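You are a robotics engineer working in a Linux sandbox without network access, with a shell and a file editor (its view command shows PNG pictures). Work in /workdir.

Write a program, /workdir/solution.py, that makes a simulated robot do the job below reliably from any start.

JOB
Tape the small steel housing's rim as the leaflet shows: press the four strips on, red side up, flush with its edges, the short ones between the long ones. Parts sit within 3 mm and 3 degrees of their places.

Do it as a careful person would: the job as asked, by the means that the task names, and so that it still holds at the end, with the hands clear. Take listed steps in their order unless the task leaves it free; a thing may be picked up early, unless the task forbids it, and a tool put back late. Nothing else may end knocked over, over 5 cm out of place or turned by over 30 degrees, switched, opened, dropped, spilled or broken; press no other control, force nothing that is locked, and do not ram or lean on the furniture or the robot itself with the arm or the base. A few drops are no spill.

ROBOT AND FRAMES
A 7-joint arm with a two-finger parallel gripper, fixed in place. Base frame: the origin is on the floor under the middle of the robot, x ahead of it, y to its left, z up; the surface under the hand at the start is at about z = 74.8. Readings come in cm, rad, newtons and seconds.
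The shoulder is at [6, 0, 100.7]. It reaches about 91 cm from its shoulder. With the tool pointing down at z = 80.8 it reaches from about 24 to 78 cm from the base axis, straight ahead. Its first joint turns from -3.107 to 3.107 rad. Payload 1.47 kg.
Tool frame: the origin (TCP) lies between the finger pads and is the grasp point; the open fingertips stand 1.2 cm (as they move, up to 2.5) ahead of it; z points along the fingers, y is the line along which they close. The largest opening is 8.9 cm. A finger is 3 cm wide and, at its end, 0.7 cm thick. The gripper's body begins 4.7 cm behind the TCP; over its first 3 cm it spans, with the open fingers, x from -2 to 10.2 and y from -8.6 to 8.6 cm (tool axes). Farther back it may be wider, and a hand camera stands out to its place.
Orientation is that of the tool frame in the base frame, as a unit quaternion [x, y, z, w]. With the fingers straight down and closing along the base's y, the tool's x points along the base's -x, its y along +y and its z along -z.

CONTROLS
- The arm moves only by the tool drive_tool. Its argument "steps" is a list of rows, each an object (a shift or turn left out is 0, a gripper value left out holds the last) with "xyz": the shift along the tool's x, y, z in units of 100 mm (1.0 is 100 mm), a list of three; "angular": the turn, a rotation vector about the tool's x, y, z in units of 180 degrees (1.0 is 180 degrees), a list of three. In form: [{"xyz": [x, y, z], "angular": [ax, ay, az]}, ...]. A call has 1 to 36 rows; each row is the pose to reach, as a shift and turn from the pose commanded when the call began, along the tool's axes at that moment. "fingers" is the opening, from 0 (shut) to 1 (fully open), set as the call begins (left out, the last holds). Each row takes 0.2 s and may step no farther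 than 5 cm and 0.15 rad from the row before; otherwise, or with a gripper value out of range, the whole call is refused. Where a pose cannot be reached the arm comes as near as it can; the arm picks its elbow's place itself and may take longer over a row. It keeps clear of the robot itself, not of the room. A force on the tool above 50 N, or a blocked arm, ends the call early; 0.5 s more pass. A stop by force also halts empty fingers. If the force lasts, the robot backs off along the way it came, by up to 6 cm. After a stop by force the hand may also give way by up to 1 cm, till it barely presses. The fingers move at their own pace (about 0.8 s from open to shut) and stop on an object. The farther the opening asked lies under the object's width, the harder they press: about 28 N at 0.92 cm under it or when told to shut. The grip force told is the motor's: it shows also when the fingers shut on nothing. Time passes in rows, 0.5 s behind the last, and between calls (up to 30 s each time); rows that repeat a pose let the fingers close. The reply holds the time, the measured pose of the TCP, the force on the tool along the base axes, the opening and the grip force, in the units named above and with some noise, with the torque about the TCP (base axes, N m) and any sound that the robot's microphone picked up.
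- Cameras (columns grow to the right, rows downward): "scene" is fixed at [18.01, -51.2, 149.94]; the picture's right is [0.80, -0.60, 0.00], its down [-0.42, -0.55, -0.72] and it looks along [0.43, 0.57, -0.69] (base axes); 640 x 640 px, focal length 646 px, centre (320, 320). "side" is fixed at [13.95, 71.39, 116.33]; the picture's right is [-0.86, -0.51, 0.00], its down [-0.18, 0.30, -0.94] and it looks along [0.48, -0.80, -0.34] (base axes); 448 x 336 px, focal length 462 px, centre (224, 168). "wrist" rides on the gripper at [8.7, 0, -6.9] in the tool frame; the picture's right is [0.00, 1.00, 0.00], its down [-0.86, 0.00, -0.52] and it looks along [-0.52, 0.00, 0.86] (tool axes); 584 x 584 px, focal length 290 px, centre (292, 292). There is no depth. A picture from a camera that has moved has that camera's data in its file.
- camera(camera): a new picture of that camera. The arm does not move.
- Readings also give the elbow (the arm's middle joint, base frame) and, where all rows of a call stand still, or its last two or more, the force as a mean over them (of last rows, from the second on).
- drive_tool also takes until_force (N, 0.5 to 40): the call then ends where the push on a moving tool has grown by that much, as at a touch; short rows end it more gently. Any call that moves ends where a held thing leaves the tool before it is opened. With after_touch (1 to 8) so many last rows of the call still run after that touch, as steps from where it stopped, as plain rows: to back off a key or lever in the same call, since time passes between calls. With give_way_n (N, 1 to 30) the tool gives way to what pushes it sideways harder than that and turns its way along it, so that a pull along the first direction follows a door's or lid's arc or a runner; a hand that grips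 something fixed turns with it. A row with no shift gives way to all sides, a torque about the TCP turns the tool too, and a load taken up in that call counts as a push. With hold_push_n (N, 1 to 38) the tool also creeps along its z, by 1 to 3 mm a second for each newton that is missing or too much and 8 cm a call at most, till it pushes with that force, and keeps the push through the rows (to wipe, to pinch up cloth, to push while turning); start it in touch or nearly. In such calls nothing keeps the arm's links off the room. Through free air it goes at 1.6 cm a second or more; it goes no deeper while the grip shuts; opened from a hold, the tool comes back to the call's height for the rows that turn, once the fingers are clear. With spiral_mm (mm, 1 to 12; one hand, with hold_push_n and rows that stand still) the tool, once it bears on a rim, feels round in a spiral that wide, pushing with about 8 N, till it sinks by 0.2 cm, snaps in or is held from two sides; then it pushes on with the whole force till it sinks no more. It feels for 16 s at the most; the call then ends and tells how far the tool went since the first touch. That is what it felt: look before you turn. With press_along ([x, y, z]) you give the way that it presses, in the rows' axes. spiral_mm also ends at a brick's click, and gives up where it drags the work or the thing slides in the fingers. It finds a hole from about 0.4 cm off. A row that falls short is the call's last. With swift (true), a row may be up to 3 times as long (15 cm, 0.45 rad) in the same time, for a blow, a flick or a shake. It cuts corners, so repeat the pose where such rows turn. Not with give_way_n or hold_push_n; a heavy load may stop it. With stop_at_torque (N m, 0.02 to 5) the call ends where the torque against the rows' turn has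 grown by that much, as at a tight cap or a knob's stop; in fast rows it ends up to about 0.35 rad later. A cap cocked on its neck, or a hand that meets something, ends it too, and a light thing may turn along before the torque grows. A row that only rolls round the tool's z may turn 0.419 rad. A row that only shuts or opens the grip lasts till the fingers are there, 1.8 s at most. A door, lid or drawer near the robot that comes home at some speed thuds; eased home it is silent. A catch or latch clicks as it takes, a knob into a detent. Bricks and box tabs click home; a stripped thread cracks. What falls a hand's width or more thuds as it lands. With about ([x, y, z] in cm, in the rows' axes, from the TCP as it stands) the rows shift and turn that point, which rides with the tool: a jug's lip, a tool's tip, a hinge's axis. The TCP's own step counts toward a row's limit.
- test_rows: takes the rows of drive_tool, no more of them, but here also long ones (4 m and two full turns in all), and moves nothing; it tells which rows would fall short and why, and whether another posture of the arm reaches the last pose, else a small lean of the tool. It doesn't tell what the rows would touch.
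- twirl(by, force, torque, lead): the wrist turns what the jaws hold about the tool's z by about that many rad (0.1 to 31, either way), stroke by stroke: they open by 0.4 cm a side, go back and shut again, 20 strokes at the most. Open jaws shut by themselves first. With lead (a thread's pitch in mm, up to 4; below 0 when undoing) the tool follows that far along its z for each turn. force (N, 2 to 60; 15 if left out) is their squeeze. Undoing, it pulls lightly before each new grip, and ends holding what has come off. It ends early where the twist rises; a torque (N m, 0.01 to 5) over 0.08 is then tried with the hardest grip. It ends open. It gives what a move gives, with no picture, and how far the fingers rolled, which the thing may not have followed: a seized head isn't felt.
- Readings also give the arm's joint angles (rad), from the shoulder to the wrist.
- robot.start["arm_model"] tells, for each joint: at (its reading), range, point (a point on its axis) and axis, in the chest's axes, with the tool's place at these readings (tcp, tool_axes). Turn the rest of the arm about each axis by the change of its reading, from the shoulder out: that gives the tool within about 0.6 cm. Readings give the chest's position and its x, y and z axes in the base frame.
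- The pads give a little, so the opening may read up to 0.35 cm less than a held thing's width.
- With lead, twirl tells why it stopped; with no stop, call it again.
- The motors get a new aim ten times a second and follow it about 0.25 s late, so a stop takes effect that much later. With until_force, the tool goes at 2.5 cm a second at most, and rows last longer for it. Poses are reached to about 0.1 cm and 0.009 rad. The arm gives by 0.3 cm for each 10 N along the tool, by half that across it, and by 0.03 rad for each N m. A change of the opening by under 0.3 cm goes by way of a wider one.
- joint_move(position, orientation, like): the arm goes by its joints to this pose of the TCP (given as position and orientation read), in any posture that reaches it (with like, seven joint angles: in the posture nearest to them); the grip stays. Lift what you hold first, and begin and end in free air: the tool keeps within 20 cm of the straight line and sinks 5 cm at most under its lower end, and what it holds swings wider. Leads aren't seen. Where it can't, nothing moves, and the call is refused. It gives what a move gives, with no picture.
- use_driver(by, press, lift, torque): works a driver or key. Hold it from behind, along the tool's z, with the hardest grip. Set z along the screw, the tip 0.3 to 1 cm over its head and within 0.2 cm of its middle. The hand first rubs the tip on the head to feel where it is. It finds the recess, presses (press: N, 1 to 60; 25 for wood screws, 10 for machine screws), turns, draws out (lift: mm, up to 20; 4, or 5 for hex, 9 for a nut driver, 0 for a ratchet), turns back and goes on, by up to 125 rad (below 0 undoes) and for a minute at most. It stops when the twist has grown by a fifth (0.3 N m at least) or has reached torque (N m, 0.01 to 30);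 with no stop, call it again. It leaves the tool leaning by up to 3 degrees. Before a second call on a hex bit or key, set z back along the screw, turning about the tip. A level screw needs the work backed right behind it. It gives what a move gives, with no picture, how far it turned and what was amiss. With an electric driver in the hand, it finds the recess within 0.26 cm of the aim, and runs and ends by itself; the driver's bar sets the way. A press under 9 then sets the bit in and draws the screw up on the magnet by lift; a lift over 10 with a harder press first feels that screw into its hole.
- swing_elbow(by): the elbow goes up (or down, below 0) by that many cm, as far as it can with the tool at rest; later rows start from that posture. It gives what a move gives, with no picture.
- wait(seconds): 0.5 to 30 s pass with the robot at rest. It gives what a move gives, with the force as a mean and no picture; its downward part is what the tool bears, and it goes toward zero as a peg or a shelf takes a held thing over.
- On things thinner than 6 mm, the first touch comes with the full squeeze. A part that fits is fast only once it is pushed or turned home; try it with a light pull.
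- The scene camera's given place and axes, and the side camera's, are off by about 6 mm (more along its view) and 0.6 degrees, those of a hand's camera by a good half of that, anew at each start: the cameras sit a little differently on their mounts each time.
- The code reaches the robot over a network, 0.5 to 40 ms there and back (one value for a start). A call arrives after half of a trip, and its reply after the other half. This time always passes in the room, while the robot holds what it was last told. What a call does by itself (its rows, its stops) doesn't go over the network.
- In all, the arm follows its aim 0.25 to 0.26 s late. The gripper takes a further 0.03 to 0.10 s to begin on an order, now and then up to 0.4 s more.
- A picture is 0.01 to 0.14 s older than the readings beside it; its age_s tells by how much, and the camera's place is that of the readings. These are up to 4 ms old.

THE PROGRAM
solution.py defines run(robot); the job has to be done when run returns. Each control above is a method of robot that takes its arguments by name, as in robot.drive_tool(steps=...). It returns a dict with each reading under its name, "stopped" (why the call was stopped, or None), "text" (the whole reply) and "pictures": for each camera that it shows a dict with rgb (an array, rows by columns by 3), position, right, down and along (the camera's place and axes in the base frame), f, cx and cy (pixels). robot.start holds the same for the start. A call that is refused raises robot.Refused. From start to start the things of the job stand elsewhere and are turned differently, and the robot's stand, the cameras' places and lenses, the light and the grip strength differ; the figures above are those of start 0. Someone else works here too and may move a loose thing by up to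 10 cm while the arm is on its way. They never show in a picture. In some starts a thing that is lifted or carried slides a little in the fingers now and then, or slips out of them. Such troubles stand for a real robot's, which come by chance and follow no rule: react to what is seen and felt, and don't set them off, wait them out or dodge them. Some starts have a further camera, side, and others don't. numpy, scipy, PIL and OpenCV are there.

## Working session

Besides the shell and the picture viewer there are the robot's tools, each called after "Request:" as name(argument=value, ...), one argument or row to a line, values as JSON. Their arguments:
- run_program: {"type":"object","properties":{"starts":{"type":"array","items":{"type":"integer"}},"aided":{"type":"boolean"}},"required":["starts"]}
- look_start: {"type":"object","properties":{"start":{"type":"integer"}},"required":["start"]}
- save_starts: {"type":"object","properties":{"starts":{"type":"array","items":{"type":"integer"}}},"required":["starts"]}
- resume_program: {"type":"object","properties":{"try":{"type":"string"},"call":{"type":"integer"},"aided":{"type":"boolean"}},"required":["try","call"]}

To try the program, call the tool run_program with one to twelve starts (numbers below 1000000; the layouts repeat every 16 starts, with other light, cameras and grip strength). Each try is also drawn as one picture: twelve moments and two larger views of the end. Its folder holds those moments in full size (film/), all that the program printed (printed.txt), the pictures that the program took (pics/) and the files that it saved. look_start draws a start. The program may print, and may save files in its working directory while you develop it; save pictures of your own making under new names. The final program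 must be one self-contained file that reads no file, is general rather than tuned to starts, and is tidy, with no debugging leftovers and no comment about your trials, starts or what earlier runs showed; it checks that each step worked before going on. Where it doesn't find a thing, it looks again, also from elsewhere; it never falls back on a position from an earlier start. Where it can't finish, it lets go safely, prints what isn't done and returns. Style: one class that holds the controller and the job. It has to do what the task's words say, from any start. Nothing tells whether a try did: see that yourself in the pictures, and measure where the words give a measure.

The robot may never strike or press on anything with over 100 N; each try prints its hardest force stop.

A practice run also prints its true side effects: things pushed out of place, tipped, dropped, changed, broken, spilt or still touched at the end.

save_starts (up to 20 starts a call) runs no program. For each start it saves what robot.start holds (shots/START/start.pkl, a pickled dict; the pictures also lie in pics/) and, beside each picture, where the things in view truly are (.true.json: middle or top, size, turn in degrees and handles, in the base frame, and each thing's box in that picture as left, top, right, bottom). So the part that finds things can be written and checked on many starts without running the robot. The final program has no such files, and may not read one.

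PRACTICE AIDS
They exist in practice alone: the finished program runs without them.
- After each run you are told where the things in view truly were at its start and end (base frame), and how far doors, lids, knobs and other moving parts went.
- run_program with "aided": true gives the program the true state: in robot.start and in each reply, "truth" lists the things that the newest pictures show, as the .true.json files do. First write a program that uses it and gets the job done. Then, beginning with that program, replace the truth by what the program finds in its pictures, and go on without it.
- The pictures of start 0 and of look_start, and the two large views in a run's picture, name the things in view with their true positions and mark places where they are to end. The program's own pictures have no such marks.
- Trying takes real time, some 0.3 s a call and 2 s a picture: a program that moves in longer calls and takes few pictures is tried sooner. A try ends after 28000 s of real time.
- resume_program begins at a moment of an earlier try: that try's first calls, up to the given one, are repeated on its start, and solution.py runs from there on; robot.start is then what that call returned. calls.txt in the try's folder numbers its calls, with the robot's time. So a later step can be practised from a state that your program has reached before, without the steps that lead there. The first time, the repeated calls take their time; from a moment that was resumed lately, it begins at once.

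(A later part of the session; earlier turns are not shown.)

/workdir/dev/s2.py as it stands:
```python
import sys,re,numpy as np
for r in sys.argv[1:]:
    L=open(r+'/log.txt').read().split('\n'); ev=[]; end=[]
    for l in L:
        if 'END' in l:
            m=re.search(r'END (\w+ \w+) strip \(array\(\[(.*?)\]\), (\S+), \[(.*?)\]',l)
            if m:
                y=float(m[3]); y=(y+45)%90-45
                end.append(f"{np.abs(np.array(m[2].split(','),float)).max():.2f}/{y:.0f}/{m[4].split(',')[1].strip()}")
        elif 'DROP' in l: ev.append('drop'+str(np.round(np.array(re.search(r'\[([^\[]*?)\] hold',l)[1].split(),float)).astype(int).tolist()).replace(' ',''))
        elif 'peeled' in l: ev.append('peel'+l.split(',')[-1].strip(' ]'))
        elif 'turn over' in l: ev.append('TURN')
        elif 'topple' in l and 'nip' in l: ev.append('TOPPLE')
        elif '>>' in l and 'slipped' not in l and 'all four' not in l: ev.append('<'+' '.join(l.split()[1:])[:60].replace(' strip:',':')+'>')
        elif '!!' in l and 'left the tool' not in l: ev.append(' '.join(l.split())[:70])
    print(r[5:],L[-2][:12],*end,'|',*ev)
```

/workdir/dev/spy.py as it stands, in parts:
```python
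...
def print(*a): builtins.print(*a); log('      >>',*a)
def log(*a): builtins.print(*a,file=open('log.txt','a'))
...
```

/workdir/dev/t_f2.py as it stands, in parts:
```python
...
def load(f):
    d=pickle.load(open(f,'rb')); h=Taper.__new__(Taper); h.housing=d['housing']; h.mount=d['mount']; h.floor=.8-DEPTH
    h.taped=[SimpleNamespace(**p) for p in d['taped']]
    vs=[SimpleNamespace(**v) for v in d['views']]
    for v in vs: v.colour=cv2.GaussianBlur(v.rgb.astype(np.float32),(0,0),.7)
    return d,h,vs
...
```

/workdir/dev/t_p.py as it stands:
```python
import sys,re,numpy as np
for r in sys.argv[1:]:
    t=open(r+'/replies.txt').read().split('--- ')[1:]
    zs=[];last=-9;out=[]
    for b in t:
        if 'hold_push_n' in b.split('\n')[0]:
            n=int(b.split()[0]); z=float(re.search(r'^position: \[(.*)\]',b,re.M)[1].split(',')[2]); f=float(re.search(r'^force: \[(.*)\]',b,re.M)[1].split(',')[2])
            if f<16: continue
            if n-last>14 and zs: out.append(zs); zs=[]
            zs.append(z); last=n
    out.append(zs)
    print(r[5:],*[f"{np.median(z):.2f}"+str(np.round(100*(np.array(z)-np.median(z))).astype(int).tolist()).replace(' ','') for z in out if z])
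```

Request:
run_program(
  starts=[100,104,113,118,123,125,127,106],
  aided=true,
)

```text
start 100: the program ran to its end; ended at 458 s after 322 calls; force stops 0; side effects: none; picture: runs/091_start100/film.png
truly, at the start (base frame, cm): long foam tape strip middle [58.9, 30.1, 77.7], turned -90.0 degrees; long foam tape strip middle [64.9, 28.5, 77.7], turned -90.0 degrees; short foam tape strip middle [58.8, -22.5, 78.1], turned -91.0 degrees; short foam tape strip middle [64.8, -22.9, 78.1], turned -88.0 degrees; small steel housing middle [57.3, 0.3, 78.7], turned -90.0 degrees
truly, at the end (base frame, cm): long foam tape strip middle [50.4, 0.4, 82.3], turned -90.0 degrees; long foam tape strip middle [64.3, 0.5, 82.3], turned -90.0 degrees; short foam tape strip middle [57.3, 11.3, 82.3], turned -180.0 degrees; short foam tape strip middle [57.4, -10.6, 82.3], turned 0.0 degrees; small steel housing middle [57.4, 0.3, 78.7], turned -90.0 degrees; taping leaflet middle [83.4, 0.2, 87.3], turned -90.0 degrees
far long strip: the strip slipped out of the fingers; trying again
all four strips are on

start 104: the program ran to its end; ended at 1147 s after 632 calls; force stops 0; side effects: none; picture: runs/091_start104/film.png
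truly, at the start (base frame, cm): long foam tape strip middle [58.9, 30.1, 77.7], turned -90.0 degrees; long foam tape strip middle [64.9, 28.5, 77.7], turned -90.0 degrees; short foam tape strip middle [58.8, -22.5, 78.1], turned -91.0 degrees; short foam tape strip middle [64.8, -22.9, 78.1], turned -88.0 degrees; small steel housing middle [57.3, 0.3, 78.7], turned -90.0 degrees
truly, at the end (base frame, cm): long foam tape strip middle [50.3, 0.2, 82.3], turned -90.0 degrees; long foam tape strip middle [64.3, 0.4, 82.3], turned -89.0 degrees; short foam tape strip middle [57.3, 11.4, 82.3], turned -180.0 degrees; short foam tape strip middle [57.5, -10.6, 82.3], turned 0.0 degrees; small steel housing middle [57.3, 0.3, 78.7], turned -90.0 degrees; taping leaflet middle [87.4, -4.7, 87.3], turned -91.0 degrees
near long strip: the strip slipped out of the fingers; trying again
near long strip: the strip slipped out of the fingers; trying again
near long strip: it is not flush with the rim; laying it again
right short strip: it is not flush with the rim; laying it again
all four strips are on

start 113: the program ran to its end; ended at 447 s after 324 calls; force stops 0; side effects: none; picture: runs/091_start113/film.png
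truly, at the start (base frame, cm): long foam tape strip middle [63.9, 20.1, 77.7], turned -90.0 degrees; long foam tape strip middle [69.9, 18.5, 77.7], turned -90.0 degrees; short foam tape strip middle [63.8, -32.5, 78.1], turned -91.0 degrees; short foam tape strip middle [69.8, -32.9, 78.1], turned -89.0 degrees; small steel housing middle [62.3, -9.7, 78.7], turned -90.0 degrees
truly, at the end (base frame, cm): long foam tape strip middle [55.4, -9.6, 82.3], turned -90.0 degrees; long foam tape strip middle [69.4, -9.7, 82.3], turned -90.0 degrees; short foam tape strip middle [62.4, 1.4, 82.3], turned 180.0 degrees; short foam tape strip middle [62.3, -20.7, 82.3], turned 0.0 degrees; small steel housing middle [62.4, -9.6, 78.7], turned -90.0 degrees; taping leaflet middle [89.9, -4.7, 87.3], turned -97.0 degrees
far long strip: the strip slipped out of the fingers; trying again
all four strips are on

start 118: the program ran to its end; ended at 451 s after 328 calls; force stops 0; side effects: none; picture: runs/091_start118/film.png
truly, at the start (base frame, cm): long foam tape strip middle [58.9, 20.1, 77.7], turned -90.0 degrees; long foam tape strip middle [64.9, 18.5, 77.7], turned -90.0 degrees; short foam tape strip middle [58.8, -32.5, 78.1], turned -91.0 degrees; short foam tape strip middle [64.8, -32.9, 78.1], turned -88.0 degrees
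truly, at the end (base frame, cm): long foam tape strip middle [50.3, -9.6, 82.3], turned -90.0 degrees; long foam tape strip middle [64.2, -9.6, 82.3], turned -90.0 degrees; short foam tape strip middle [57.2, 1.4, 82.3], turned -180.0 degrees; short foam tape strip middle [57.2, -20.7, 82.3], turned 0.0 degrees; small steel housing middle [57.3, -9.7, 78.7], turned -90.0 degrees; taping leaflet middle [84.1, 0.9, 87.3], turned -84.0 degrees
near long strip: the strip slipped out of the fingers; trying again
all four strips are on

start 123: the program ran to its end; ended at 1034 s after 593 calls; force stops 0; side effects: none; picture: runs/091_start123/film.png
truly, at the start (base frame, cm): long foam tape strip middle [58.9, 30.1, 77.7], turned -90.0 degrees; long foam tape strip middle [64.9, 28.5, 77.7], turned -90.0 degrees; short foam tape strip middle [58.8, -22.5, 78.1], turned -91.0 degrees; short foam tape strip middle [64.8, -22.9, 78.1], turned -88.0 degrees; small steel housing middle [57.3, 0.3, 78.7], turned -90.0 degrees
truly, at the end (base frame, cm): long foam tape strip middle [50.3, 0.3, 82.3], turned -90.0 degrees; long foam tape strip middle [64.3, 0.3, 82.3], turned -90.0 degrees; short foam tape strip middle [57.3, 11.4, 82.3], turned -180.0 degrees; short foam tape strip middle [57.3, -10.8, 82.3], turned 180.0 degrees; small steel housing middle [57.3, 0.3, 78.7], turned -90.0 degrees; taping leaflet middle [84.3, -0.8, 87.3], turned -97.0 degrees
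near long strip: it is not flush with the rim; laying it again
near long strip: it is not flush with the rim; laying it again
near long strip: it is not flush with the rim; laying it again
near long strip: the strip slipped out of the fingers; trying again
far long strip: it is not flush with the rim; laying it again
far long strip: the strip does not come off; trying again
far long strip: it is not flush with the rim; laying it again
far long strip: the strip slipped out of the fingers; trying again
far long strip: the strip slipped out of the fingers; trying again
far long strip: the strip slipped out of the fingers; trying again
left short strip: the strip slipped out of the fingers; trying again
all four strips are on

start 125: the program ran to its end; ended at 471 s after 334 calls; force stops 0; side effects: none; picture: runs/091_start125/film.png
truly, at the start (base frame, cm): long foam tape strip middle [58.9, 30.1, 77.7], turned -90.0 degrees; long foam tape strip middle [64.9, 28.5, 77.7], turned -90.0 degrees; short foam tape strip middle [58.8, -22.5, 78.1], turned -91.0 degrees; short foam tape strip middle [64.8, -22.9, 78.1], turned -88.0 degrees; small steel housing middle [57.3, 0.3, 78.7], turned -90.0 degrees
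truly, at the end (base frame, cm): long foam tape strip middle [50.3, 0.3, 82.3], turned -89.0 degrees; long foam tape strip middle [64.2, 0.3, 82.3], turned -90.0 degrees; short foam tape strip middle [57.3, 11.3, 82.3], turned -180.0 degrees; short foam tape strip middle [57.2, -10.7, 82.3], turned 0.0 degrees; small steel housing middle [57.4, 0.3, 78.7], turned -90.0 degrees; taping leaflet middle [85.5, 7.8, 87.3], turned -99.0 degrees
far long strip: it is not flush with the rim; laying it again
all four strips are on

start 127: the program ran to its end; ended at 405 s after 301 calls; force stops 0; side effects: none; picture: runs/091_start127/film.png
truly, at the start (base frame, cm): long foam tape strip middle [58.9, 30.1, 77.7], turned -90.0 degrees; long foam tape strip middle [64.9, 28.5, 77.7], turned -90.0 degrees; short foam tape strip middle [58.8, -22.5, 78.1], turned -91.0 degrees; short foam tape strip middle [64.8, -22.9, 78.1], turned -88.0 degrees; small steel housing middle [57.3, 0.3, 78.7], turned -90.0 degrees
truly, at the end (base frame, cm): long foam tape strip middle [50.3, 0.2, 82.3], turned -90.0 degrees; long foam tape strip middle [64.5, 0.4, 82.3], turned -90.0 degrees; short foam tape strip middle [57.4, 11.3, 82.3], turned -180.0 degrees; short foam tape strip middle [57.4, -10.7, 82.3], turned 0.0 degrees; small steel housing middle [57.4, 0.3, 78.7], turned -90.0 degrees; taping leaflet middle [89.6, -9.4, 87.3], turned -91.0 degrees
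all four strips are on

start 106: the program ran to its end; ended at 393 s after 293 calls; force stops 0; side effects: none; picture: runs/091_start106/film.png
truly, at the start (base frame, cm): long foam tape strip middle [63.9, 30.1, 77.7], turned -90.0 degrees; long foam tape strip middle [69.9, 28.5, 77.7], turned -90.0 degrees; short foam tape strip middle [63.8, -22.5, 78.1], turned -91.0 degrees; short foam tape strip middle [69.8, -22.9, 78.1], turned -88.0 degrees; small steel housing middle [62.3, 0.3, 78.7], turned -90.0 degrees
truly, at the end (base frame, cm): long foam tape strip middle [55.4, 0.2, 82.3], turned -90.0 degrees; long foam tape strip middle [69.3, 0.3, 82.3], turned -90.0 degrees; short foam tape strip middle [62.4, 11.3, 82.3], turned 179.0 degrees; short foam tape strip middle [62.3, -10.7, 82.3], turned 0.0 degrees; small steel housing middle [62.4, 0.3, 78.7], turned -90.0 degrees; taping leaflet middle [89.2, 2.5, 87.3], turned -103.0 degrees
all four strips are on
```

```bash
cd /workdir && python dev/s2.py runs/091_* && python dev/t_p.py runs/091_*
```

```text
091_start100 [322 458s] E 0.11/0/82.4 0.19/0/82.4 0.09/0/82.4 0.10/0/82.4 | drop[-26,8,16]
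091_start104 [632 1147s]  0.07/0/82.4 0.07/1/82.4 0.10/0/82.4 0.15/0/82.4 | drop[4,-18,15] peel74.2 peel74.2 peel74.3 peel74.2 peel76.2 drop[3,-18,-4] peel74.7 peel74.3 peel74.3 peel76.2 <near long: it is not flush with the rim; laying it aga> peel82.4 <right short: it is not flush with the rim; laying it a> peel86.7
091_start106 [293 394s] E 0.13/0/82.4 0.10/0/82.4 0.05/-1/82.4 0.05/0/82.4 |
091_start113 [324 447s] E 0.01/0/82.4 0.11/0/82.4 0.01/0/82.4 0.11/0/82.4 | drop[-26,7,1]
091_start118 [328 451s] E 0.13/0/82.4 0.10/0/82.4 0.10/0/82.4 0.14/0/82.4 | drop[-32,1,1]
091_start123 [593 1034s]  0.03/0/82.4 0.03/0/82.4 0.10/0/82.4 0.10/0/82.4 | <near long: it is not flush with the rim; laying it aga> peel82.5 <near long: it is not flush with the rim; laying it aga> peel82.6 <near long: it is not flush with the rim; laying it aga> drop[7,-7,11] peel82.7 <far long: it is not flush with the rim; laying it agai> <far long: the strip does not come off; trying again> drop[10,7,3] peel82.9 <far long: it is not flush with the rim; laying it agai> drop[8,7,7] drop[-8,7,9] drop[8,7,9] peel82.4 drop[23,-13,5] peel78.5
091_start125 [334 471s] E 0.10/1/82.4 0.20/0/82.4 0.07/0/82.4 0.23/0/82.4 | <far long: it is not flush with the rim; laying it agai> peel82.4
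091_start127 [301 405s] E 0.11/0/82.4 0.11/0/82.4 0.02/0/82.4 0.02/0/82.4 |
091_start100 84.84[-1,-1,1,-1,1,3,0] 84.85[3,1,0,-1,0,2,0] 84.85[-1,0,1,0,2] 84.85[-3,2,0,2,-1]
091_start104 84.84[-3,2,0,-3,0,1,-1] 84.86[2,0,0,0,-1,-2,-1] 84.83[0,2,0,3,0] 84.86[0,-1,0,0,-2]
091_start106 84.83[0,1,0,-1,1,0,0] 84.85[-4,2,0,-2,2,0,-1] 84.85[-1,0,0,0,1] 84.85[-1,0,0,0,1]
091_start113 84.84[-2,3,0,-1,1,1,0] 84.84[-2,0,0,-1,0,0,1] 84.86[0,1,0,0,-2] 84.85[2,0,1,0,0]
091_start118 84.86[1,0,0,-2,0,0,-1] 84.85[-2,1,1,2,-2,0,0] 84.85[-4,1,1,0,-1] 84.84[-1,0,0,1,1]
091_start123 84.86[0,1,2,-2,1,0,-1] 84.85[1,1,0,-2,0,-1,-3] 84.86[1,-1,0,0,-1] 84.86[-4,-2,1,1,0]
091_start125 84.85[-3,0,1,0,1,-2,-2] 84.83[4,0,2,1,-1,0,-2] 84.85[-3,0,1,1,-3] 84.85[0,2,-1,0,1]
091_start127 84.86[-4,0,1,-1,0,0,-2] 84.86[0,2,1,0,2,0,0] 84.85[-1,-3,0,1,2] 84.85[0,-3,0,2,-1]
```

View /workdir/runs/091_start123/film.png

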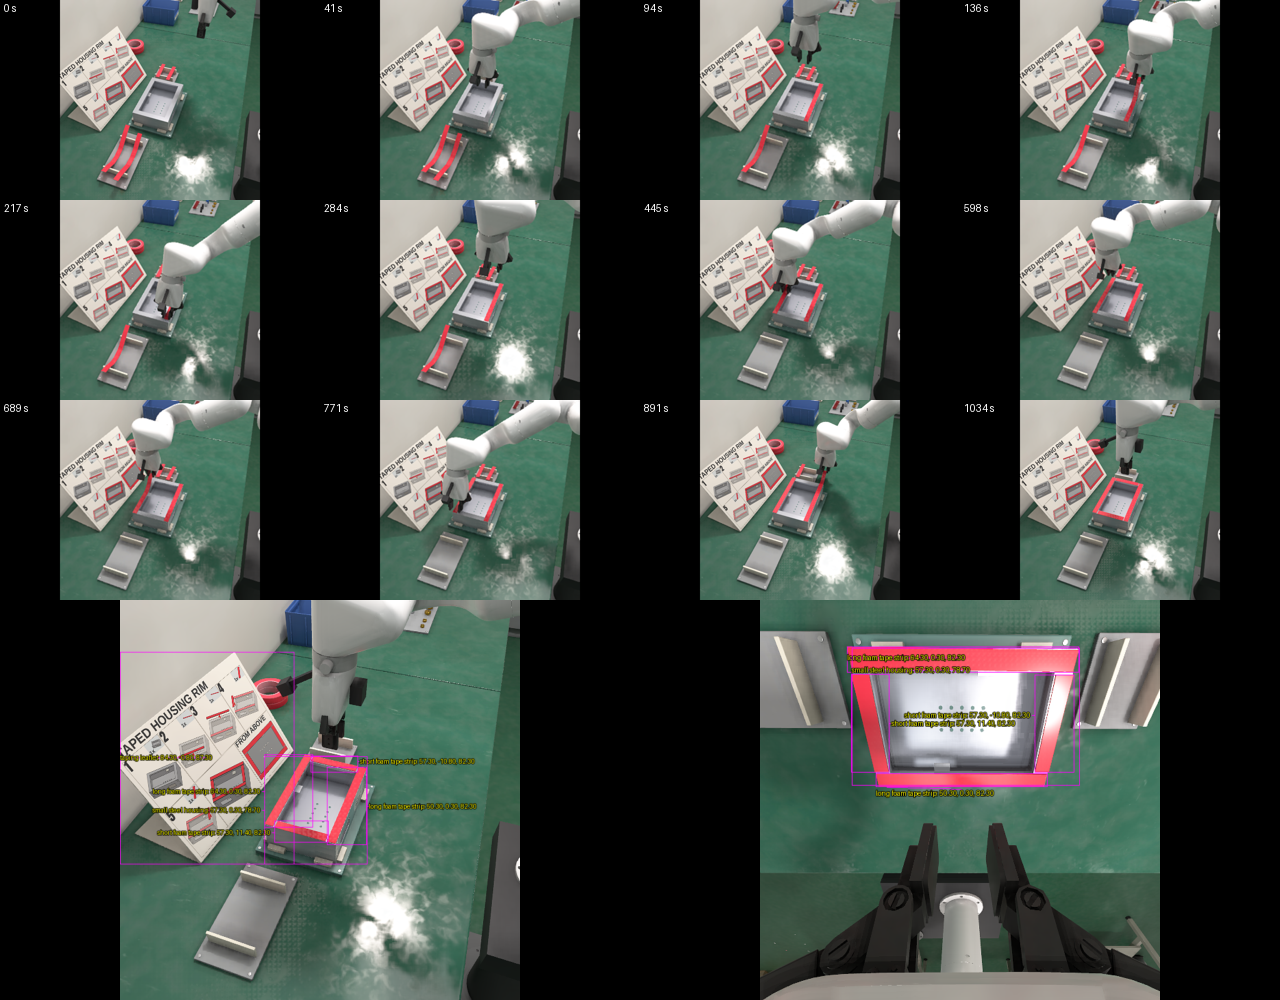

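```bash
cd /workdir && grep -h "INSPECT\|END" runs/091_start125/log.txt runs/091_start100/log.txt | cut -c1-230; python - <<'E'
import re,glob,numpy as np
E=[]
for f in glob.glob('/workdir/runs/091_*/log.txt'):
    for l in open(f):
        m=re.search(r'INSPECT (\w+ \w+) strip \[(.*?)\].*seen \[(.*?)\].*true \(array\(\[(.*?)\]',l)
        if m:
            r=np.array(m[2].split(),float); s=np.array(m[3].split(),float); t=np.array(m[4].split(','),float)
            if np.isfinite(r[0]) and r[0]<.6: E.append(np.r_[r,s-t,np.linalg.norm(t)])
E=np.array(E); print(len(E), 'err mean',E[:,2:4].mean(0),'sd',E[:,2:4].std(0),'max',abs(E[:,2:4]).max(0))
print(np.round(E[np.argsort(-E[:,4])][:25],2))
E
```

```text
[56 92s] INSPECT near long strip [0.15 0.08] H [57.25  0.23] -89.97 seen [-0.03  0.  ] yaw 0.7 top 0.34 m 1.0 true (array([-0. ,  0.1]), -89.0, [82.2, 82.5], [57.3, 0.2])
[102 146s] INSPECT near long strip [0.15 0.07] H [57.32  0.25] -89.9 seen [-0.03  0.04] yaw 0.6 top 0.28 m 1.0 true (array([-0.  ,  0.11]), -89.0, [82.2, 82.4], [57.3, 0.2])
[128 188s] INSPECT far long strip [0.27 0.04] H [57.19  0.3 ] -89.56 seen [0.16 0.05] yaw -0.6 top 0.36 m 1.0 true (array([0.  , 0.05]), -90.0, [82.2, 82.4], [57.3, 0.3])
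[157 252s] INSPECT far long strip [0.15 0.04] H [57.21  0.28] -89.64 seen [-0.1   0.05] yaw -0.2 top 0.44 m 1.0 true (array([-0.2 , -0.04]), -90.0, [82.2, 82.4], [57.3, 0.3])
[201 304s] INSPECT far long strip [0.13 0.03] H [57.32  0.31] -89.66 seen [-0.08  0.03] yaw -0.2 top 0.46 m 1.0 true (array([-0.1 , -0.04]), -90.0, [82.2, 82.4], [57.3, 0.3])
[236 353s] INSPECT left short strip [0.1  0.02] H [57.31  0.31] -89.38 seen [0.03 0.06] yaw -0.4 top 0.3 m 1.0 true (array([0.02, 0.  ]), -180.0, [82.2, 82.4], [57.3, 0.3])
[269 390s] INSPECT left short strip [0.08 0.05] H [57.28  0.3 ] -89.77 seen [0.04 0.06] yaw -0.2 top 0.16 m 1.0 true (array([-0.06,  0.  ]), -180.0, [82.2, 82.4], [57.4, 0.3])
[295 427s] INSPECT right short strip [0.18 0.06] H [57.27  0.32] -89.67 seen [-0.18 -0.03] yaw -0.1 top 0.24 m 1.0 true (array([-0.26, -0.  ]), 0.0, [82.2, 82.4], [57.4, 0.3])
[330 466s] INSPECT right short strip [0.18 0.11] H [57.28  0.29] -89.82 seen [-0.17 -0.02] yaw -0.1 top 0.28 m 1.0 true (array([-0.23, -0.  ]), 0.0, [82.2, 82.4], [57.4, 0.3])
[334 471s] END near long strip (array([-0.1 ,  0.02]), -89.0, [82.2, 82.4], [57.4, 0.3])
[334 471s] END far long strip (array([-0.2 , -0.02]), -90.0, [82.2, 82.4], [57.4, 0.3])
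[334 471s] END left short strip (array([-0.07,  0.  ]), -180.0, [82.2, 82.4], [57.4, 0.3])
[334 471s] END right short strip (array([-0.23, -0.  ]), 0.0, [82.2, 82.4], [57.4, 0.3])
[54 93s] INSPECT near long strip [0.15 0.1 ] H [57.34  0.32] -90.02 seen [-0.08  0.1 ] yaw -0.2 top 0.25 m 1.0 true (array([-0. ,  0.1]), -90.0, [82.2, 82.6], [57.3, 0.3])
[98 145s] INSPECT near long strip [0.15 0.03] H [57.35  0.31] -89.88 seen [-0.07  0.11] yaw -0.2 top 0.22 m 1.0 true (array([-0.  ,  0.11]), -90.0, [82.2, 82.4], [57.3, 0.3])
[146 235s] INSPECT far long strip [0.17 0.15] H [57.37  0.32] -89.89 seen [-0.05  0.17] yaw 0.1 top 0.43 m 1.0 true (array([-0.1 ,  0.19]), -90.0, [82.2, 82.6], [57.4, 0.3])
[190 289s] INSPECT far long strip [0.15 0.04] H [57.41  0.35] -89.98 seen [-0.06  0.13] yaw 0.0 top 0.29 m 1.0 true (array([-0.1,  0.2]), -90.0, [82.2, 82.4], [57.4, 0.3])
[224 338s] INSPECT left short strip [0.12 0.08] H [57.4   0.35] -89.85 seen [-0.08 -0.06] yaw 0.3 top 0.41 m 1.0 true (array([-0.07,  0.  ]), -180.0, [82.2, 82.6], [57.4, 0.3])
[258 376s] INSPECT left short strip [0.12 0.05] H [57.39  0.36] -89.83 seen [-0.08 -0.06] yaw 0.3 top 0.24 m 1.0 true (array([-0.07,  0.  ]), -180.0, [82.2, 82.4], [57.4, 0.3])
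[284 414s] INSPECT right short strip [0.09 0.15] H [57.38  0.3 ] -89.91 seen [0.01 0.08] yaw -0.1 top 0.34 m 0.98 true (array([-0.02,  0.1 ]), 0.0, [82.2, 82.4], [57.4, 0.3])
[318 453s] INSPECT right short strip [0.08 0.07] H [57.41  0.32] -89.93 seen [-0.    0.08] yaw -0.1 top 0.3 m 1.0 true (array([-0.01,  0.1 ]), 0.0, [82.2, 82.4], [57.4, 0.3])
[322 458s] END near long strip (array([-0.  ,  0.11]), -90.0, [82.2, 82.4], [57.4, 0.3])
[322 458s] END far long strip (array([-0.1 ,  0.19]), -90.0, [82.2, 82.4], [57.4, 0.3])
[322 458s] END left short strip (array([-0.09,  0.  ]), -180.0, [82.2, 82.4], [57.4, 0.3])
[322 458s] END right short strip (array([-0.01,  0.1 ]), 0.0, [82.2, 82.4], [57.4, 0.3])
72 err mean [-0.00013889  0.00111111] sd [0.05704513 0.04909049] max [0.16 0.11]
[[ 0.48  0.05  0.08 -0.01  0.5 ]
 [ 0.26  0.05  0.05 -0.11  0.35]
 [ 0.18  0.06  0.08 -0.03  0.26]
 [ 0.23  0.24 -0.09  0.    0.24]
 [ 0.18  0.11  0.06 -0.02  0.23]
 [ 0.15  0.04  0.04 -0.07  0.22]
 [ 0.17  0.15  0.05 -0.02  0.21]
 [ 0.15  0.04  0.1   0.09  0.2 ]
 [ 0.24  0.42 -0.02  0.05  0.19]
 [ 0.16  0.03 -0.07  0.01  0.19]
 [ 0.16  0.04 -0.04  0.    0.18]
 [ 0.16  0.21  0.01  0.02  0.18]
 [ 0.05  0.05  0.1  -0.09  0.17]
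 [ 0.13  0.07  0.02  0.07  0.17]
 [ 0.13  0.1   0.03 -0.09  0.17]
 [ 0.13  0.07  0.05 -0.06  0.17]
 [ 0.21  0.04 -0.01  0.    0.16]
 [ 0.18  0.01 -0.04  0.01  0.15]
 [ 0.16  0.02 -0.01 -0.03  0.14]
 [ 0.11  0.11  0.04 -0.02  0.14]
 [ 0.13  0.08 -0.03  0.    0.13]
 [ 0.17  0.05 -0.06  0.04  0.13]
 [ 0.09  0.22  0.04 -0.05  0.13]
 [ 0.2   0.03  0.08 -0.01  0.12]
 [ 0.2   0.08  0.02 -0.04  0.12]]
```

```bash
cd /workdir && cp dev/final.py solution.py && cp dev/final.py dev/final_v3.py && python -m pyflakes solution.py 2>/dev/null; awk 'length>120' solution.py | wc -l; md5sum solution.py; python - <<'E'
import pickle,glob
for f in sorted(glob.glob('/workdir/shots/*/start.pkl'))[:20]:
    d=pickle.load(open(f,'rb')); print(f.split('/')[-2],d['position'],d.get('chest position',d.get('chest_position')),list(d['pictures']))
E
```

```text
0
3881c7d58685159f01600a1a2c2c18d1  solution.py
0 [45.44, 8.82, 102.21] [-0.01, -0.0, 100.7] ['scene', 'wrist', 'side']
1 [25.78, -28.21, 102.84] [0.02, -0.0, 100.7] ['scene', 'wrist', 'side']
10 [35.34, -27.86, 101.69] [-0.01, -0.01, 100.69] ['scene', 'wrist', 'side']
11 [41.17, -21.15, 108.69] [-0.0, -0.01, 100.71] ['scene', 'wrist', 'side']
12 [43.7, 23.56, 104.57] [0.02, -0.02, 100.72] ['scene', 'wrist', 'side']
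13 [41.3, 12.21, 106.53] [0.01, 0.0, 100.72] ['scene', 'wrist', 'side']
14 [38.87, -5.09, 109.05] [-0.0, 0.01, 100.7] ['scene', 'wrist', 'side']
15 [42.83, 19.53, 105.48] [0.0, -0.0, 100.69] ['scene', 'wrist', 'side']
2 [40.36, -25.95, 103.46] [-0.0, -0.0, 100.7] ['scene', 'wrist', 'side']
3 [39.1, 1.89, 109.23] [0.0, -0.01, 100.71] ['scene', 'wrist', 'side']
4 [42.99, 9.76, 101.84] [-0.01, -0.01, 100.68] ['scene', 'wrist', 'side']
5 [41.2, 21.14, 102.13] [-0.0, 0.01, 100.68] ['scene', 'wrist', 'side']
6 [40.39, -22.56, 110.55] [0.02, -0.01, 100.7] ['scene', 'wrist', 'side']
7 [52.16, -5.14, 101.36] [0.0, -0.01, 100.7] ['scene', 'wrist', 'side']
8 [46.2, -12.03, 107.44] [0.01, -0.02, 100.68] ['scene', 'wrist', 'side']
9 [28.94, -24.57, 102.43] [0.0, -0.01, 100.7] ['scene', 'wrist', 'side']
```

Request:
run_program(
  starts=[128,129,130,131,132,133,134,135,136,137,138,139],
)

```text
start 128: the program ran to its end; ended at 1527 s after 815 calls; force stops 0; side effects: none; picture: runs/092_start128/film.png
truly, at the start (base frame, cm): long foam tape strip middle [58.9, 25.1, 77.7], turned -90.0 degrees; long foam tape strip middle [64.9, 23.5, 77.7], turned -90.0 degrees; short foam tape strip middle [58.8, -27.5, 78.1], turned -91.0 degrees; short foam tape strip middle [64.8, -27.9, 78.1], turned -89.0 degrees
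truly, at the end (base frame, cm): long foam tape strip middle [50.3, -4.6, 82.3], turned -90.0 degrees; long foam tape strip middle [64.4, -4.7, 82.3], turned -90.0 degrees; short foam tape strip middle [57.3, 6.4, 82.3], turned -180.0 degrees; short foam tape strip middle [57.5, -15.6, 82.3], turned 180.0 degrees; small steel housing middle [57.4, -4.6, 78.7], turned -90.0 degrees; taping leaflet middle [88.0, -10.5, 87.3], turned -93.0 degrees
near long strip: the strip slipped out of the fingers; trying again
near long strip: it is not flush with the rim; laying it again
near long strip: it is not flush with the rim; laying it again
near long strip: it is not flush with the rim; laying it again
near long strip: it is not flush with the rim; laying it again
near long strip: it is not flush with the rim; laying it again
near long strip: it is not flush with the rim; laying it again
near long strip: a move was refused (row 1 steps farther than a row can; nothing moved); trying again
near long strip: it is not flush with the rim; laying it again
near long strip: it is not flush with the rim; laying it again
near long strip: it is not flush with the rim; laying it again
near long strip: it is not flush with the rim; laying it again
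far long strip: it is not flush with the rim; laying it again
left short strip: the strip slipped out of the fingers; trying again
left short strip: the strip slipped out of the fingers; trying again
left short strip: the strip slipped out of the fingers; trying again
all four strips are on

start 129: the program ran to its end; ended at 2071 s after 1396 calls; force stops 0; side effects: none; picture: runs/092_start129/film.png
truly, at the start (base frame, cm): long foam tape strip middle [63.9, 20.1, 77.7], turned -90.0 degrees; long foam tape strip middle [69.9, 18.5, 77.7], turned -90.0 degrees; short foam tape strip middle [63.8, -32.5, 78.1], turned -91.0 degrees; short foam tape strip middle [69.8, -32.9, 78.1], turned -88.0 degrees
truly, at the end (base frame, cm): long foam tape strip middle [63.9, 20.1, 77.7], turned -90.0 degrees; long foam tape strip middle [54.2, -7.7, 82.3], turned -89.0 degrees; short foam tape strip middle [63.8, -32.5, 78.1], turned -91.0 degrees; short foam tape strip middle [69.8, -32.9, 78.1], turned -88.0 degrees; small steel housing middle [62.2, -9.7, 78.7], turned -90.0 degrees; taping leaflet middle [89.9, -4.7, 87.3], turned -97.0 degrees
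in
near long strip: the fingers did not catch the strip; trying again
near long strip: it is not flush with the rim; laying it again
near long strip: the fingers did not catch the strip; trying again
near long strip: the fingers did not catch the strip; trying again
near long strip: the fingers did not catch the strip; trying again
near long strip: the fingers did not catch the strip; trying again
near long strip: the fingers did not catch the strip; trying again
near long strip: the fingers did not catch the strip; trying again
near long strip: the fingers did not catch the strip; trying again
near long strip: the fingers did not catch the strip; trying again
near long strip: the fingers did not catch the strip; trying again
near long strip: the fingers did not catch the strip; trying again
near long strip: the fingers did not catch the strip; trying again
near long strip: the fingers did not catch the strip; trying again
near long strip: the fingers did not catch the strip; trying again
near long strip: the fingers did not catch the strip; trying again
near long strip: the fingers did not catch the strip; trying again
near long strip: the fingers did not catch the strip; trying again
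near long strip: the fingers did not catch the strip; trying again
near long strip: the fingers did not catch the strip; trying again
near long strip: the fingers did not catch the strip; trying again
near long strip: the fingers did not catch the strip; trying again
near long strip: the fingers did not catch the strip; trying again
near long strip: the fingers did not catch the strip; trying again
near long strip: the fingers did not catch the strip; trying again
near long strip: the fingers did not catch the strip; trying again
near long strip: the fingers did not catch the strip; trying again
near long strip: the fingers did not catch the strip; trying again
near long strip: the fingers did not catch the strip; trying again
near long strip: the fingers did not catch the strip; trying again
near long strip: the fingers did not catch the strip; trying again
near long strip: the fingers did not catch the strip; trying again
near long strip: the fingers did not catch the strip; trying again
near long strip: the fingers did not catch the strip; trying again
near long strip: the fingers did not catch the strip; trying again
near long strip: too many attempts failed
stopped: the housing was not found
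not done: near long strip, far long strip, left short strip, right short strip

start 130: the program ran to its end; ended at 438 s after 316 calls; force stops 0; side effects: none; picture: runs/092_start130/film.png
truly, at the start (base frame, cm): long foam tape strip middle [63.9, 20.1, 77.7], turned -90.0 degrees; long foam tape strip middle [69.9, 18.5, 77.7], turned -90.0 degrees; short foam tape strip middle [63.8, -32.5, 78.1], turned -91.0 degrees; short foam tape strip middle [69.8, -32.9, 78.1], turned -88.0 degrees; small steel housing middle [62.3, -9.7, 78.7], turned -90.0 degrees
truly, at the end (base frame, cm): long foam tape strip middle [55.4, -9.6, 82.3], turned -90.0 degrees; long foam tape strip middle [69.5, -9.6, 82.3], turned -90.0 degrees; short foam tape strip middle [62.4, 1.3, 82.3], turned -180.0 degrees; short foam tape strip middle [62.5, -20.7, 82.3], turned 0.0 degrees; small steel housing middle [62.4, -9.7, 78.7], turned -90.0 degrees; taping leaflet middle [89.7, -11.1, 87.3], turned -87.0 degrees
near long strip: the strip slipped out of the fingers; trying again
all four strips are on

start 131: the program ran to its end; ended at 2236 s after 1075 calls; force stops 0; side effects: none; picture: runs/092_start131/film.png
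truly, at the start (base frame, cm): long foam tape strip middle [63.9, 20.1, 77.7], turned -90.0 degrees; long foam tape strip middle [69.9, 18.5, 77.7], turned -90.0 degrees; short foam tape strip middle [63.8, -32.5, 78.1], turned -91.0 degrees; short foam tape strip middle [69.8, -32.9, 78.1], turned -88.0 degrees; small steel housing middle [62.3, -9.7, 78.7], turned -90.0 degrees
truly, at the end (base frame, cm): long foam tape strip middle [69.4, -9.8, 82.3], turned 90.0 degrees; long foam tape strip middle [55.4, -9.8, 82.3], turned -90.0 degrees; short foam tape strip middle [62.4, 1.2, 82.3], turned 180.0 degrees; short foam tape strip middle [62.5, -20.6, 82.3], turned 0.0 degrees; small steel housing middle [62.4, -9.6, 78.7], turned -90.0 degrees; taping leaflet middle [87.4, 0.1, 87.3], turned -86.0 degrees
near long strip: the strip slipped out of the fingers; trying again
near long strip: the strip slipped out of the fingers; trying again
near long strip: the strip slipped out of the fingers; trying again
near long strip: the strip slipped out of the fingers; trying again
near long strip: the strip slipped out of the fingers; trying again
near long strip: it is not flush with the rim; laying it again
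near long strip: it is not flush with the rim; laying it again
near long strip: the strip does not come off; trying again
near long strip: the strip does not come off; trying again
near long strip: the strip slipped out of the fingers; trying again
far long strip: the strip slipped out of the fingers; trying again
far long strip: the strip slipped out of the fingers; trying again
far long strip: the strip slipped out of the fingers; trying again
left short strip: the strip slipped out of the fingers; trying again
all four strips are on

start 132: the program ran to its end; ended at 414 s after 295 calls; force stops 0; side effects: none; picture: runs/092_start132/film.png
truly, at the start (base frame, cm): long foam tape strip middle [58.9, 30.1, 77.7], turned -90.0 degrees; long foam tape strip middle [64.9, 28.5, 77.7], turned -90.0 degrees; short foam tape strip middle [58.8, -22.5, 78.1], turned -91.0 degrees; short foam tape strip middle [64.8, -22.9, 78.1], turned -88.0 degrees; small steel housing middle [57.3, 0.3, 78.7], turned -90.0 degrees
truly, at the end (base frame, cm): long foam tape strip middle [50.5, 0.2, 82.3], turned -90.0 degrees; long foam tape strip middle [64.5, 0.3, 82.3], turned -90.0 degrees; short foam tape strip middle [57.4, 11.3, 82.3], turned 179.0 degrees; short foam tape strip middle [57.3, -10.7, 82.3], turned 0.0 degrees; small steel housing middle [57.4, 0.3, 78.7], turned -90.0 degrees; taping leaflet middle [83.4, 0.2, 87.3], turned -90.0 degrees
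all four strips are on

start 133: the program ran to its end; ended at 459 s after 312 calls; force stops 0; side effects: none; picture: runs/092_start133/film.png
truly, at the start (base frame, cm): long foam tape strip middle [63.9, 20.1, 77.7], turned -90.0 degrees; long foam tape strip middle [69.9, 18.5, 77.7], turned -90.0 degrees; short foam tape strip middle [63.8, -32.5, 78.1], turned -91.0 degrees; short foam tape strip middle [69.8, -32.9, 78.1], turned -88.0 degrees; small steel housing middle [62.3, -9.7, 78.7], turned -90.0 degrees
truly, at the end (base frame, cm): long foam tape strip middle [55.4, -9.7, 82.3], turned -90.0 degrees; long foam tape strip middle [69.3, -9.8, 82.3], turned -91.0 degrees; short foam tape strip middle [62.4, 1.3, 82.3], turned 179.0 degrees; short foam tape strip middle [62.1, -20.7, 82.3], turned 0.0 degrees; small steel housing middle [62.3, -9.7, 78.7], turned -90.0 degrees; taping leaflet middle [87.3, -18.8, 87.3], turned -82.0 degrees
far long strip: the strip slipped out of the fingers; trying again
all four strips are on

start 134: the program ran to its end; ended at 796 s after 472 calls; force stops 0; side effects: none; picture: runs/092_start134/film.png
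truly, at the start (base frame, cm): long foam tape strip middle [58.9, 20.1, 77.7], turned -90.0 degrees; long foam tape strip middle [64.9, 18.5, 77.7], turned -90.0 degrees; short foam tape strip middle [58.8, -32.5, 78.1], turned -91.0 degrees; short foam tape strip middle [64.8, -32.9, 78.1], turned -88.0 degrees; small steel housing middle [57.3, -9.7, 78.7], turned -90.0 degrees
truly, at the end (base frame, cm): long foam tape strip middle [50.4, -9.6, 82.3], turned -90.0 degrees; long foam tape strip middle [64.3, -9.8, 82.3], turned -90.0 degrees; short foam tape strip middle [57.4, 1.3, 82.3], turned 180.0 degrees; short foam tape strip middle [57.4, -20.8, 82.3], turned 0.0 degrees; small steel housing middle [57.4, -9.8, 78.7], turned -90.0 degrees; taping leaflet middle [84.1, 0.9, 87.3], turned -84.0 degrees
near long strip: the strip slipped out of the fingers; trying again
far long strip: the strip slipped out of the fingers; trying again
far long strip: it is not flush with the rim; laying it again
far long strip: it is not flush with the rim; laying it again
far long strip: it is not flush with the rim; laying it again
far long strip: the strip slipped out of the fingers; trying again
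all four strips are on

start 135: the program ran to its end; ended at 484 s after 340 calls; force stops 0; side effects: none; picture: runs/092_start135/film.png
truly, at the start (base frame, cm): long foam tape strip middle [58.9, 20.1, 77.7], turned -90.0 degrees; long foam tape strip middle [64.9, 18.5, 77.7], turned -90.0 degrees; short foam tape strip middle [58.8, -32.5, 78.1], turned -91.0 degrees; short foam tape strip middle [64.8, -32.9, 78.1], turned -88.0 degrees; small steel housing middle [57.3, -9.7, 78.7], turned -90.0 degrees
truly, at the end (base frame, cm): long foam tape strip middle [50.4, -9.6, 82.3], turned -90.0 degrees; long foam tape strip middle [64.3, -9.8, 82.3], turned -90.0 degrees; short foam tape strip middle [57.5, 1.3, 82.3], turned -180.0 degrees; short foam tape strip middle [57.4, -20.7, 82.3], turned 0.0 degrees; small steel housing middle [57.4, -9.6, 78.7], turned -90.0 degrees; taping leaflet middle [89.0, -17.2, 87.3], turned -93.0 degrees
far long strip: the strip slipped out of the fingers; trying again
far long strip: the strip slipped out of the fingers; trying again
all four strips are on

start 136: the program ran to its end; ended at 945 s after 523 calls; force stops 0; side effects: none; picture: runs/092_start136/film.png
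truly, at the start (base frame, cm): long foam tape strip middle [58.9, 30.1, 77.7], turned -90.0 degrees; long foam tape strip middle [64.9, 28.5, 77.7], turned -90.0 degrees; short foam tape strip middle [58.8, -22.5, 78.1], turned -91.0 degrees; short foam tape strip middle [64.8, -22.9, 78.1], turned -88.0 degrees
truly, at the end (base frame, cm): long foam tape strip middle [50.5, 0.3, 82.3], turned -89.0 degrees; long foam tape strip middle [64.3, 0.3, 82.3], turned -90.0 degrees; short foam tape strip middle [57.2, 11.3, 82.3], turned 180.0 degrees; short foam tape strip middle [57.4, -10.7, 82.3], turned 179.0 degrees; small steel housing middle [57.4, 0.2, 78.7], turned -90.0 degrees; taping leaflet middle [87.4, -4.7, 87.3], turned -91.0 degrees
left short strip: the strip slipped out of the fingers; trying again
left short strip: the strip slipped out of the fingers; trying again
right short strip: the strip slipped out of the fingers; trying again
right short strip: the fingers did not catch the strip; trying again
right short strip: the strip slipped out of the fingers; trying again
right short strip: the strip slipped out of the fingers; trying again
right short strip: the strip slipped out of the fingers; trying again
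right short strip: the strip slipped out of the fingers; trying again
all four strips are on

start 137: the program ran to its end; ended at 516 s after 323 calls; force stops 0; side effects: none; picture: runs/092_start137/film.png
truly, at the start (base frame, cm): long foam tape strip middle [63.9, 15.1, 77.7], turned -90.0 degrees; long foam tape strip middle [69.9, 13.5, 77.7], turned -90.0 degrees; short foam tape strip middle [63.8, -37.5, 78.1], turned -91.0 degrees; short foam tape strip middle [69.8, -37.9, 78.1], turned -88.0 degrees; small steel housing middle [62.3, -14.7, 78.7], turned -90.0 degrees
truly, at the end (base frame, cm): long foam tape strip middle [55.3, -14.6, 82.3], turned -90.0 degrees; long foam tape strip middle [69.3, -14.8, 82.3], turned -90.0 degrees; short foam tape strip middle [62.3, -3.8, 82.3], turned 180.0 degrees; short foam tape strip middle [59.7, -37.7, 74.1], turned -90.0 degrees; taping leaflet middle [88.2, -12.0, 87.3], turned -101.0 degrees; small steel housing middle [62.4, -14.7, 78.7], turned -90.0 degrees
near long strip: the strip slipped out of the fingers; trying again
near long strip: it is not flush with the rim; laying it again
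right short strip: the strip slipped out of the fingers; trying again
right short strip: it lies where the fingers cannot get at it
not done: right short strip

start 138: the program ran to its end; ended at 405 s after 292 calls; force stops 0; side effects: none; picture: runs/092_start138/film.png
truly, at the start (base frame, cm): long foam tape strip middle [63.9, 30.1, 77.7], turned -90.0 degrees; long foam tape strip middle [69.9, 28.5, 77.7], turned -90.0 degrees; short foam tape strip middle [63.8, -22.5, 78.1], turned -91.0 degrees; short foam tape strip middle [69.8, -22.9, 78.1], turned -88.0 degrees
truly, at the end (base frame, cm): long foam tape strip middle [55.3, 0.2, 82.3], turned -90.0 degrees; long foam tape strip middle [69.3, 0.4, 82.3], turned -90.0 degrees; short foam tape strip middle [62.1, 11.3, 82.3], turned -179.0 degrees; short foam tape strip middle [62.3, -10.7, 82.3], turned 0.0 degrees; small steel housing middle [62.3, 0.3, 78.7], turned -90.0 degrees; taping leaflet middle [89.2, 2.5, 87.3], turned -103.0 degrees
all four strips are on

start 139: the program ran to its end; ended at 420 s after 307 calls; force stops 0; side effects: none; picture: runs/092_start139/film.png
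truly, at the start (base frame, cm): long foam tape strip middle [58.9, 30.1, 77.7], turned -90.0 degrees; long foam tape strip middle [64.9, 28.5, 77.7], turned -90.0 degrees; short foam tape strip middle [58.8, -22.5, 78.1], turned -91.0 degrees; short foam tape strip middle [64.8, -22.9, 78.1], turned -88.0 degrees; small steel housing middle [57.3, 0.3, 78.7], turned -90.0 degrees
truly, at the end (base frame, cm): long foam tape strip middle [50.4, 0.3, 82.3], turned -90.0 degrees; long foam tape strip middle [64.5, 0.4, 82.3], turned -90.0 degrees; short foam tape strip middle [57.4, 11.4, 82.3], turned -180.0 degrees; short foam tape strip middle [57.4, -10.6, 82.3], turned 0.0 degrees; small steel housing middle [57.4, 0.4, 78.7], turned -90.0 degrees; taping leaflet middle [84.3, -0.8, 87.3], turned -97.0 degrees
all four strips are on
```

```bash
cd /workdir && md5sum solution.py dev/final.py && ls runs/092_start129 && ls runs/092_start129/pics | wc -l && uniq -c runs/092_start129/printed.txt && head -30 runs/092_start129/calls.txt | cut -c1-200
```

```text
3881c7d58685159f01600a1a2c2c18d1  solution.py
3881c7d58685159f01600a1a2c2c18d1  dev/final.py
calls.txt
film
film.png
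pics
printed.txt
solution.py
370
      6 near long strip: the fingers did not catch the strip; trying again
      1 near long strip: it is not flush with the rim; laying it again
     33 near long strip: the fingers did not catch the strip; trying again
      1 near long strip: too many attempts failed
      1 stopped: the housing was not found
      1 not done: near long strip, far long strip, left short strip, right short strip
1 1.8 s drive_tool
2 7.5 s joint_move
3 8.6 s drive_tool
4 8.6 s camera
5 15.8 s drive_tool
6 15.8 s camera
7 18.2 s drive_tool
8 18.2 s camera
9 20.2 s drive_tool
10 20.2 s camera
11 23.8 s drive_tool
12 23.9 s camera
13 26.1 s drive_tool
14 26.1 s camera
15 27.7 s drive_tool
16 29.7 s drive_tool
17 30.8 s drive_tool
18 34.2 s drive_tool
19 35.5 s drive_tool
20 36.6 s drive_tool
21 38.0 s drive_tool
22 41.5 s drive_tool
23 41.6 s camera
24 43.6 s drive_tool
25 43.6 s camera
26 45.8 s drive_tool
27 45.9 s camera
28 49.8 s drive_tool
29 49.9 s camera
30 51.8 s drive_tool
```

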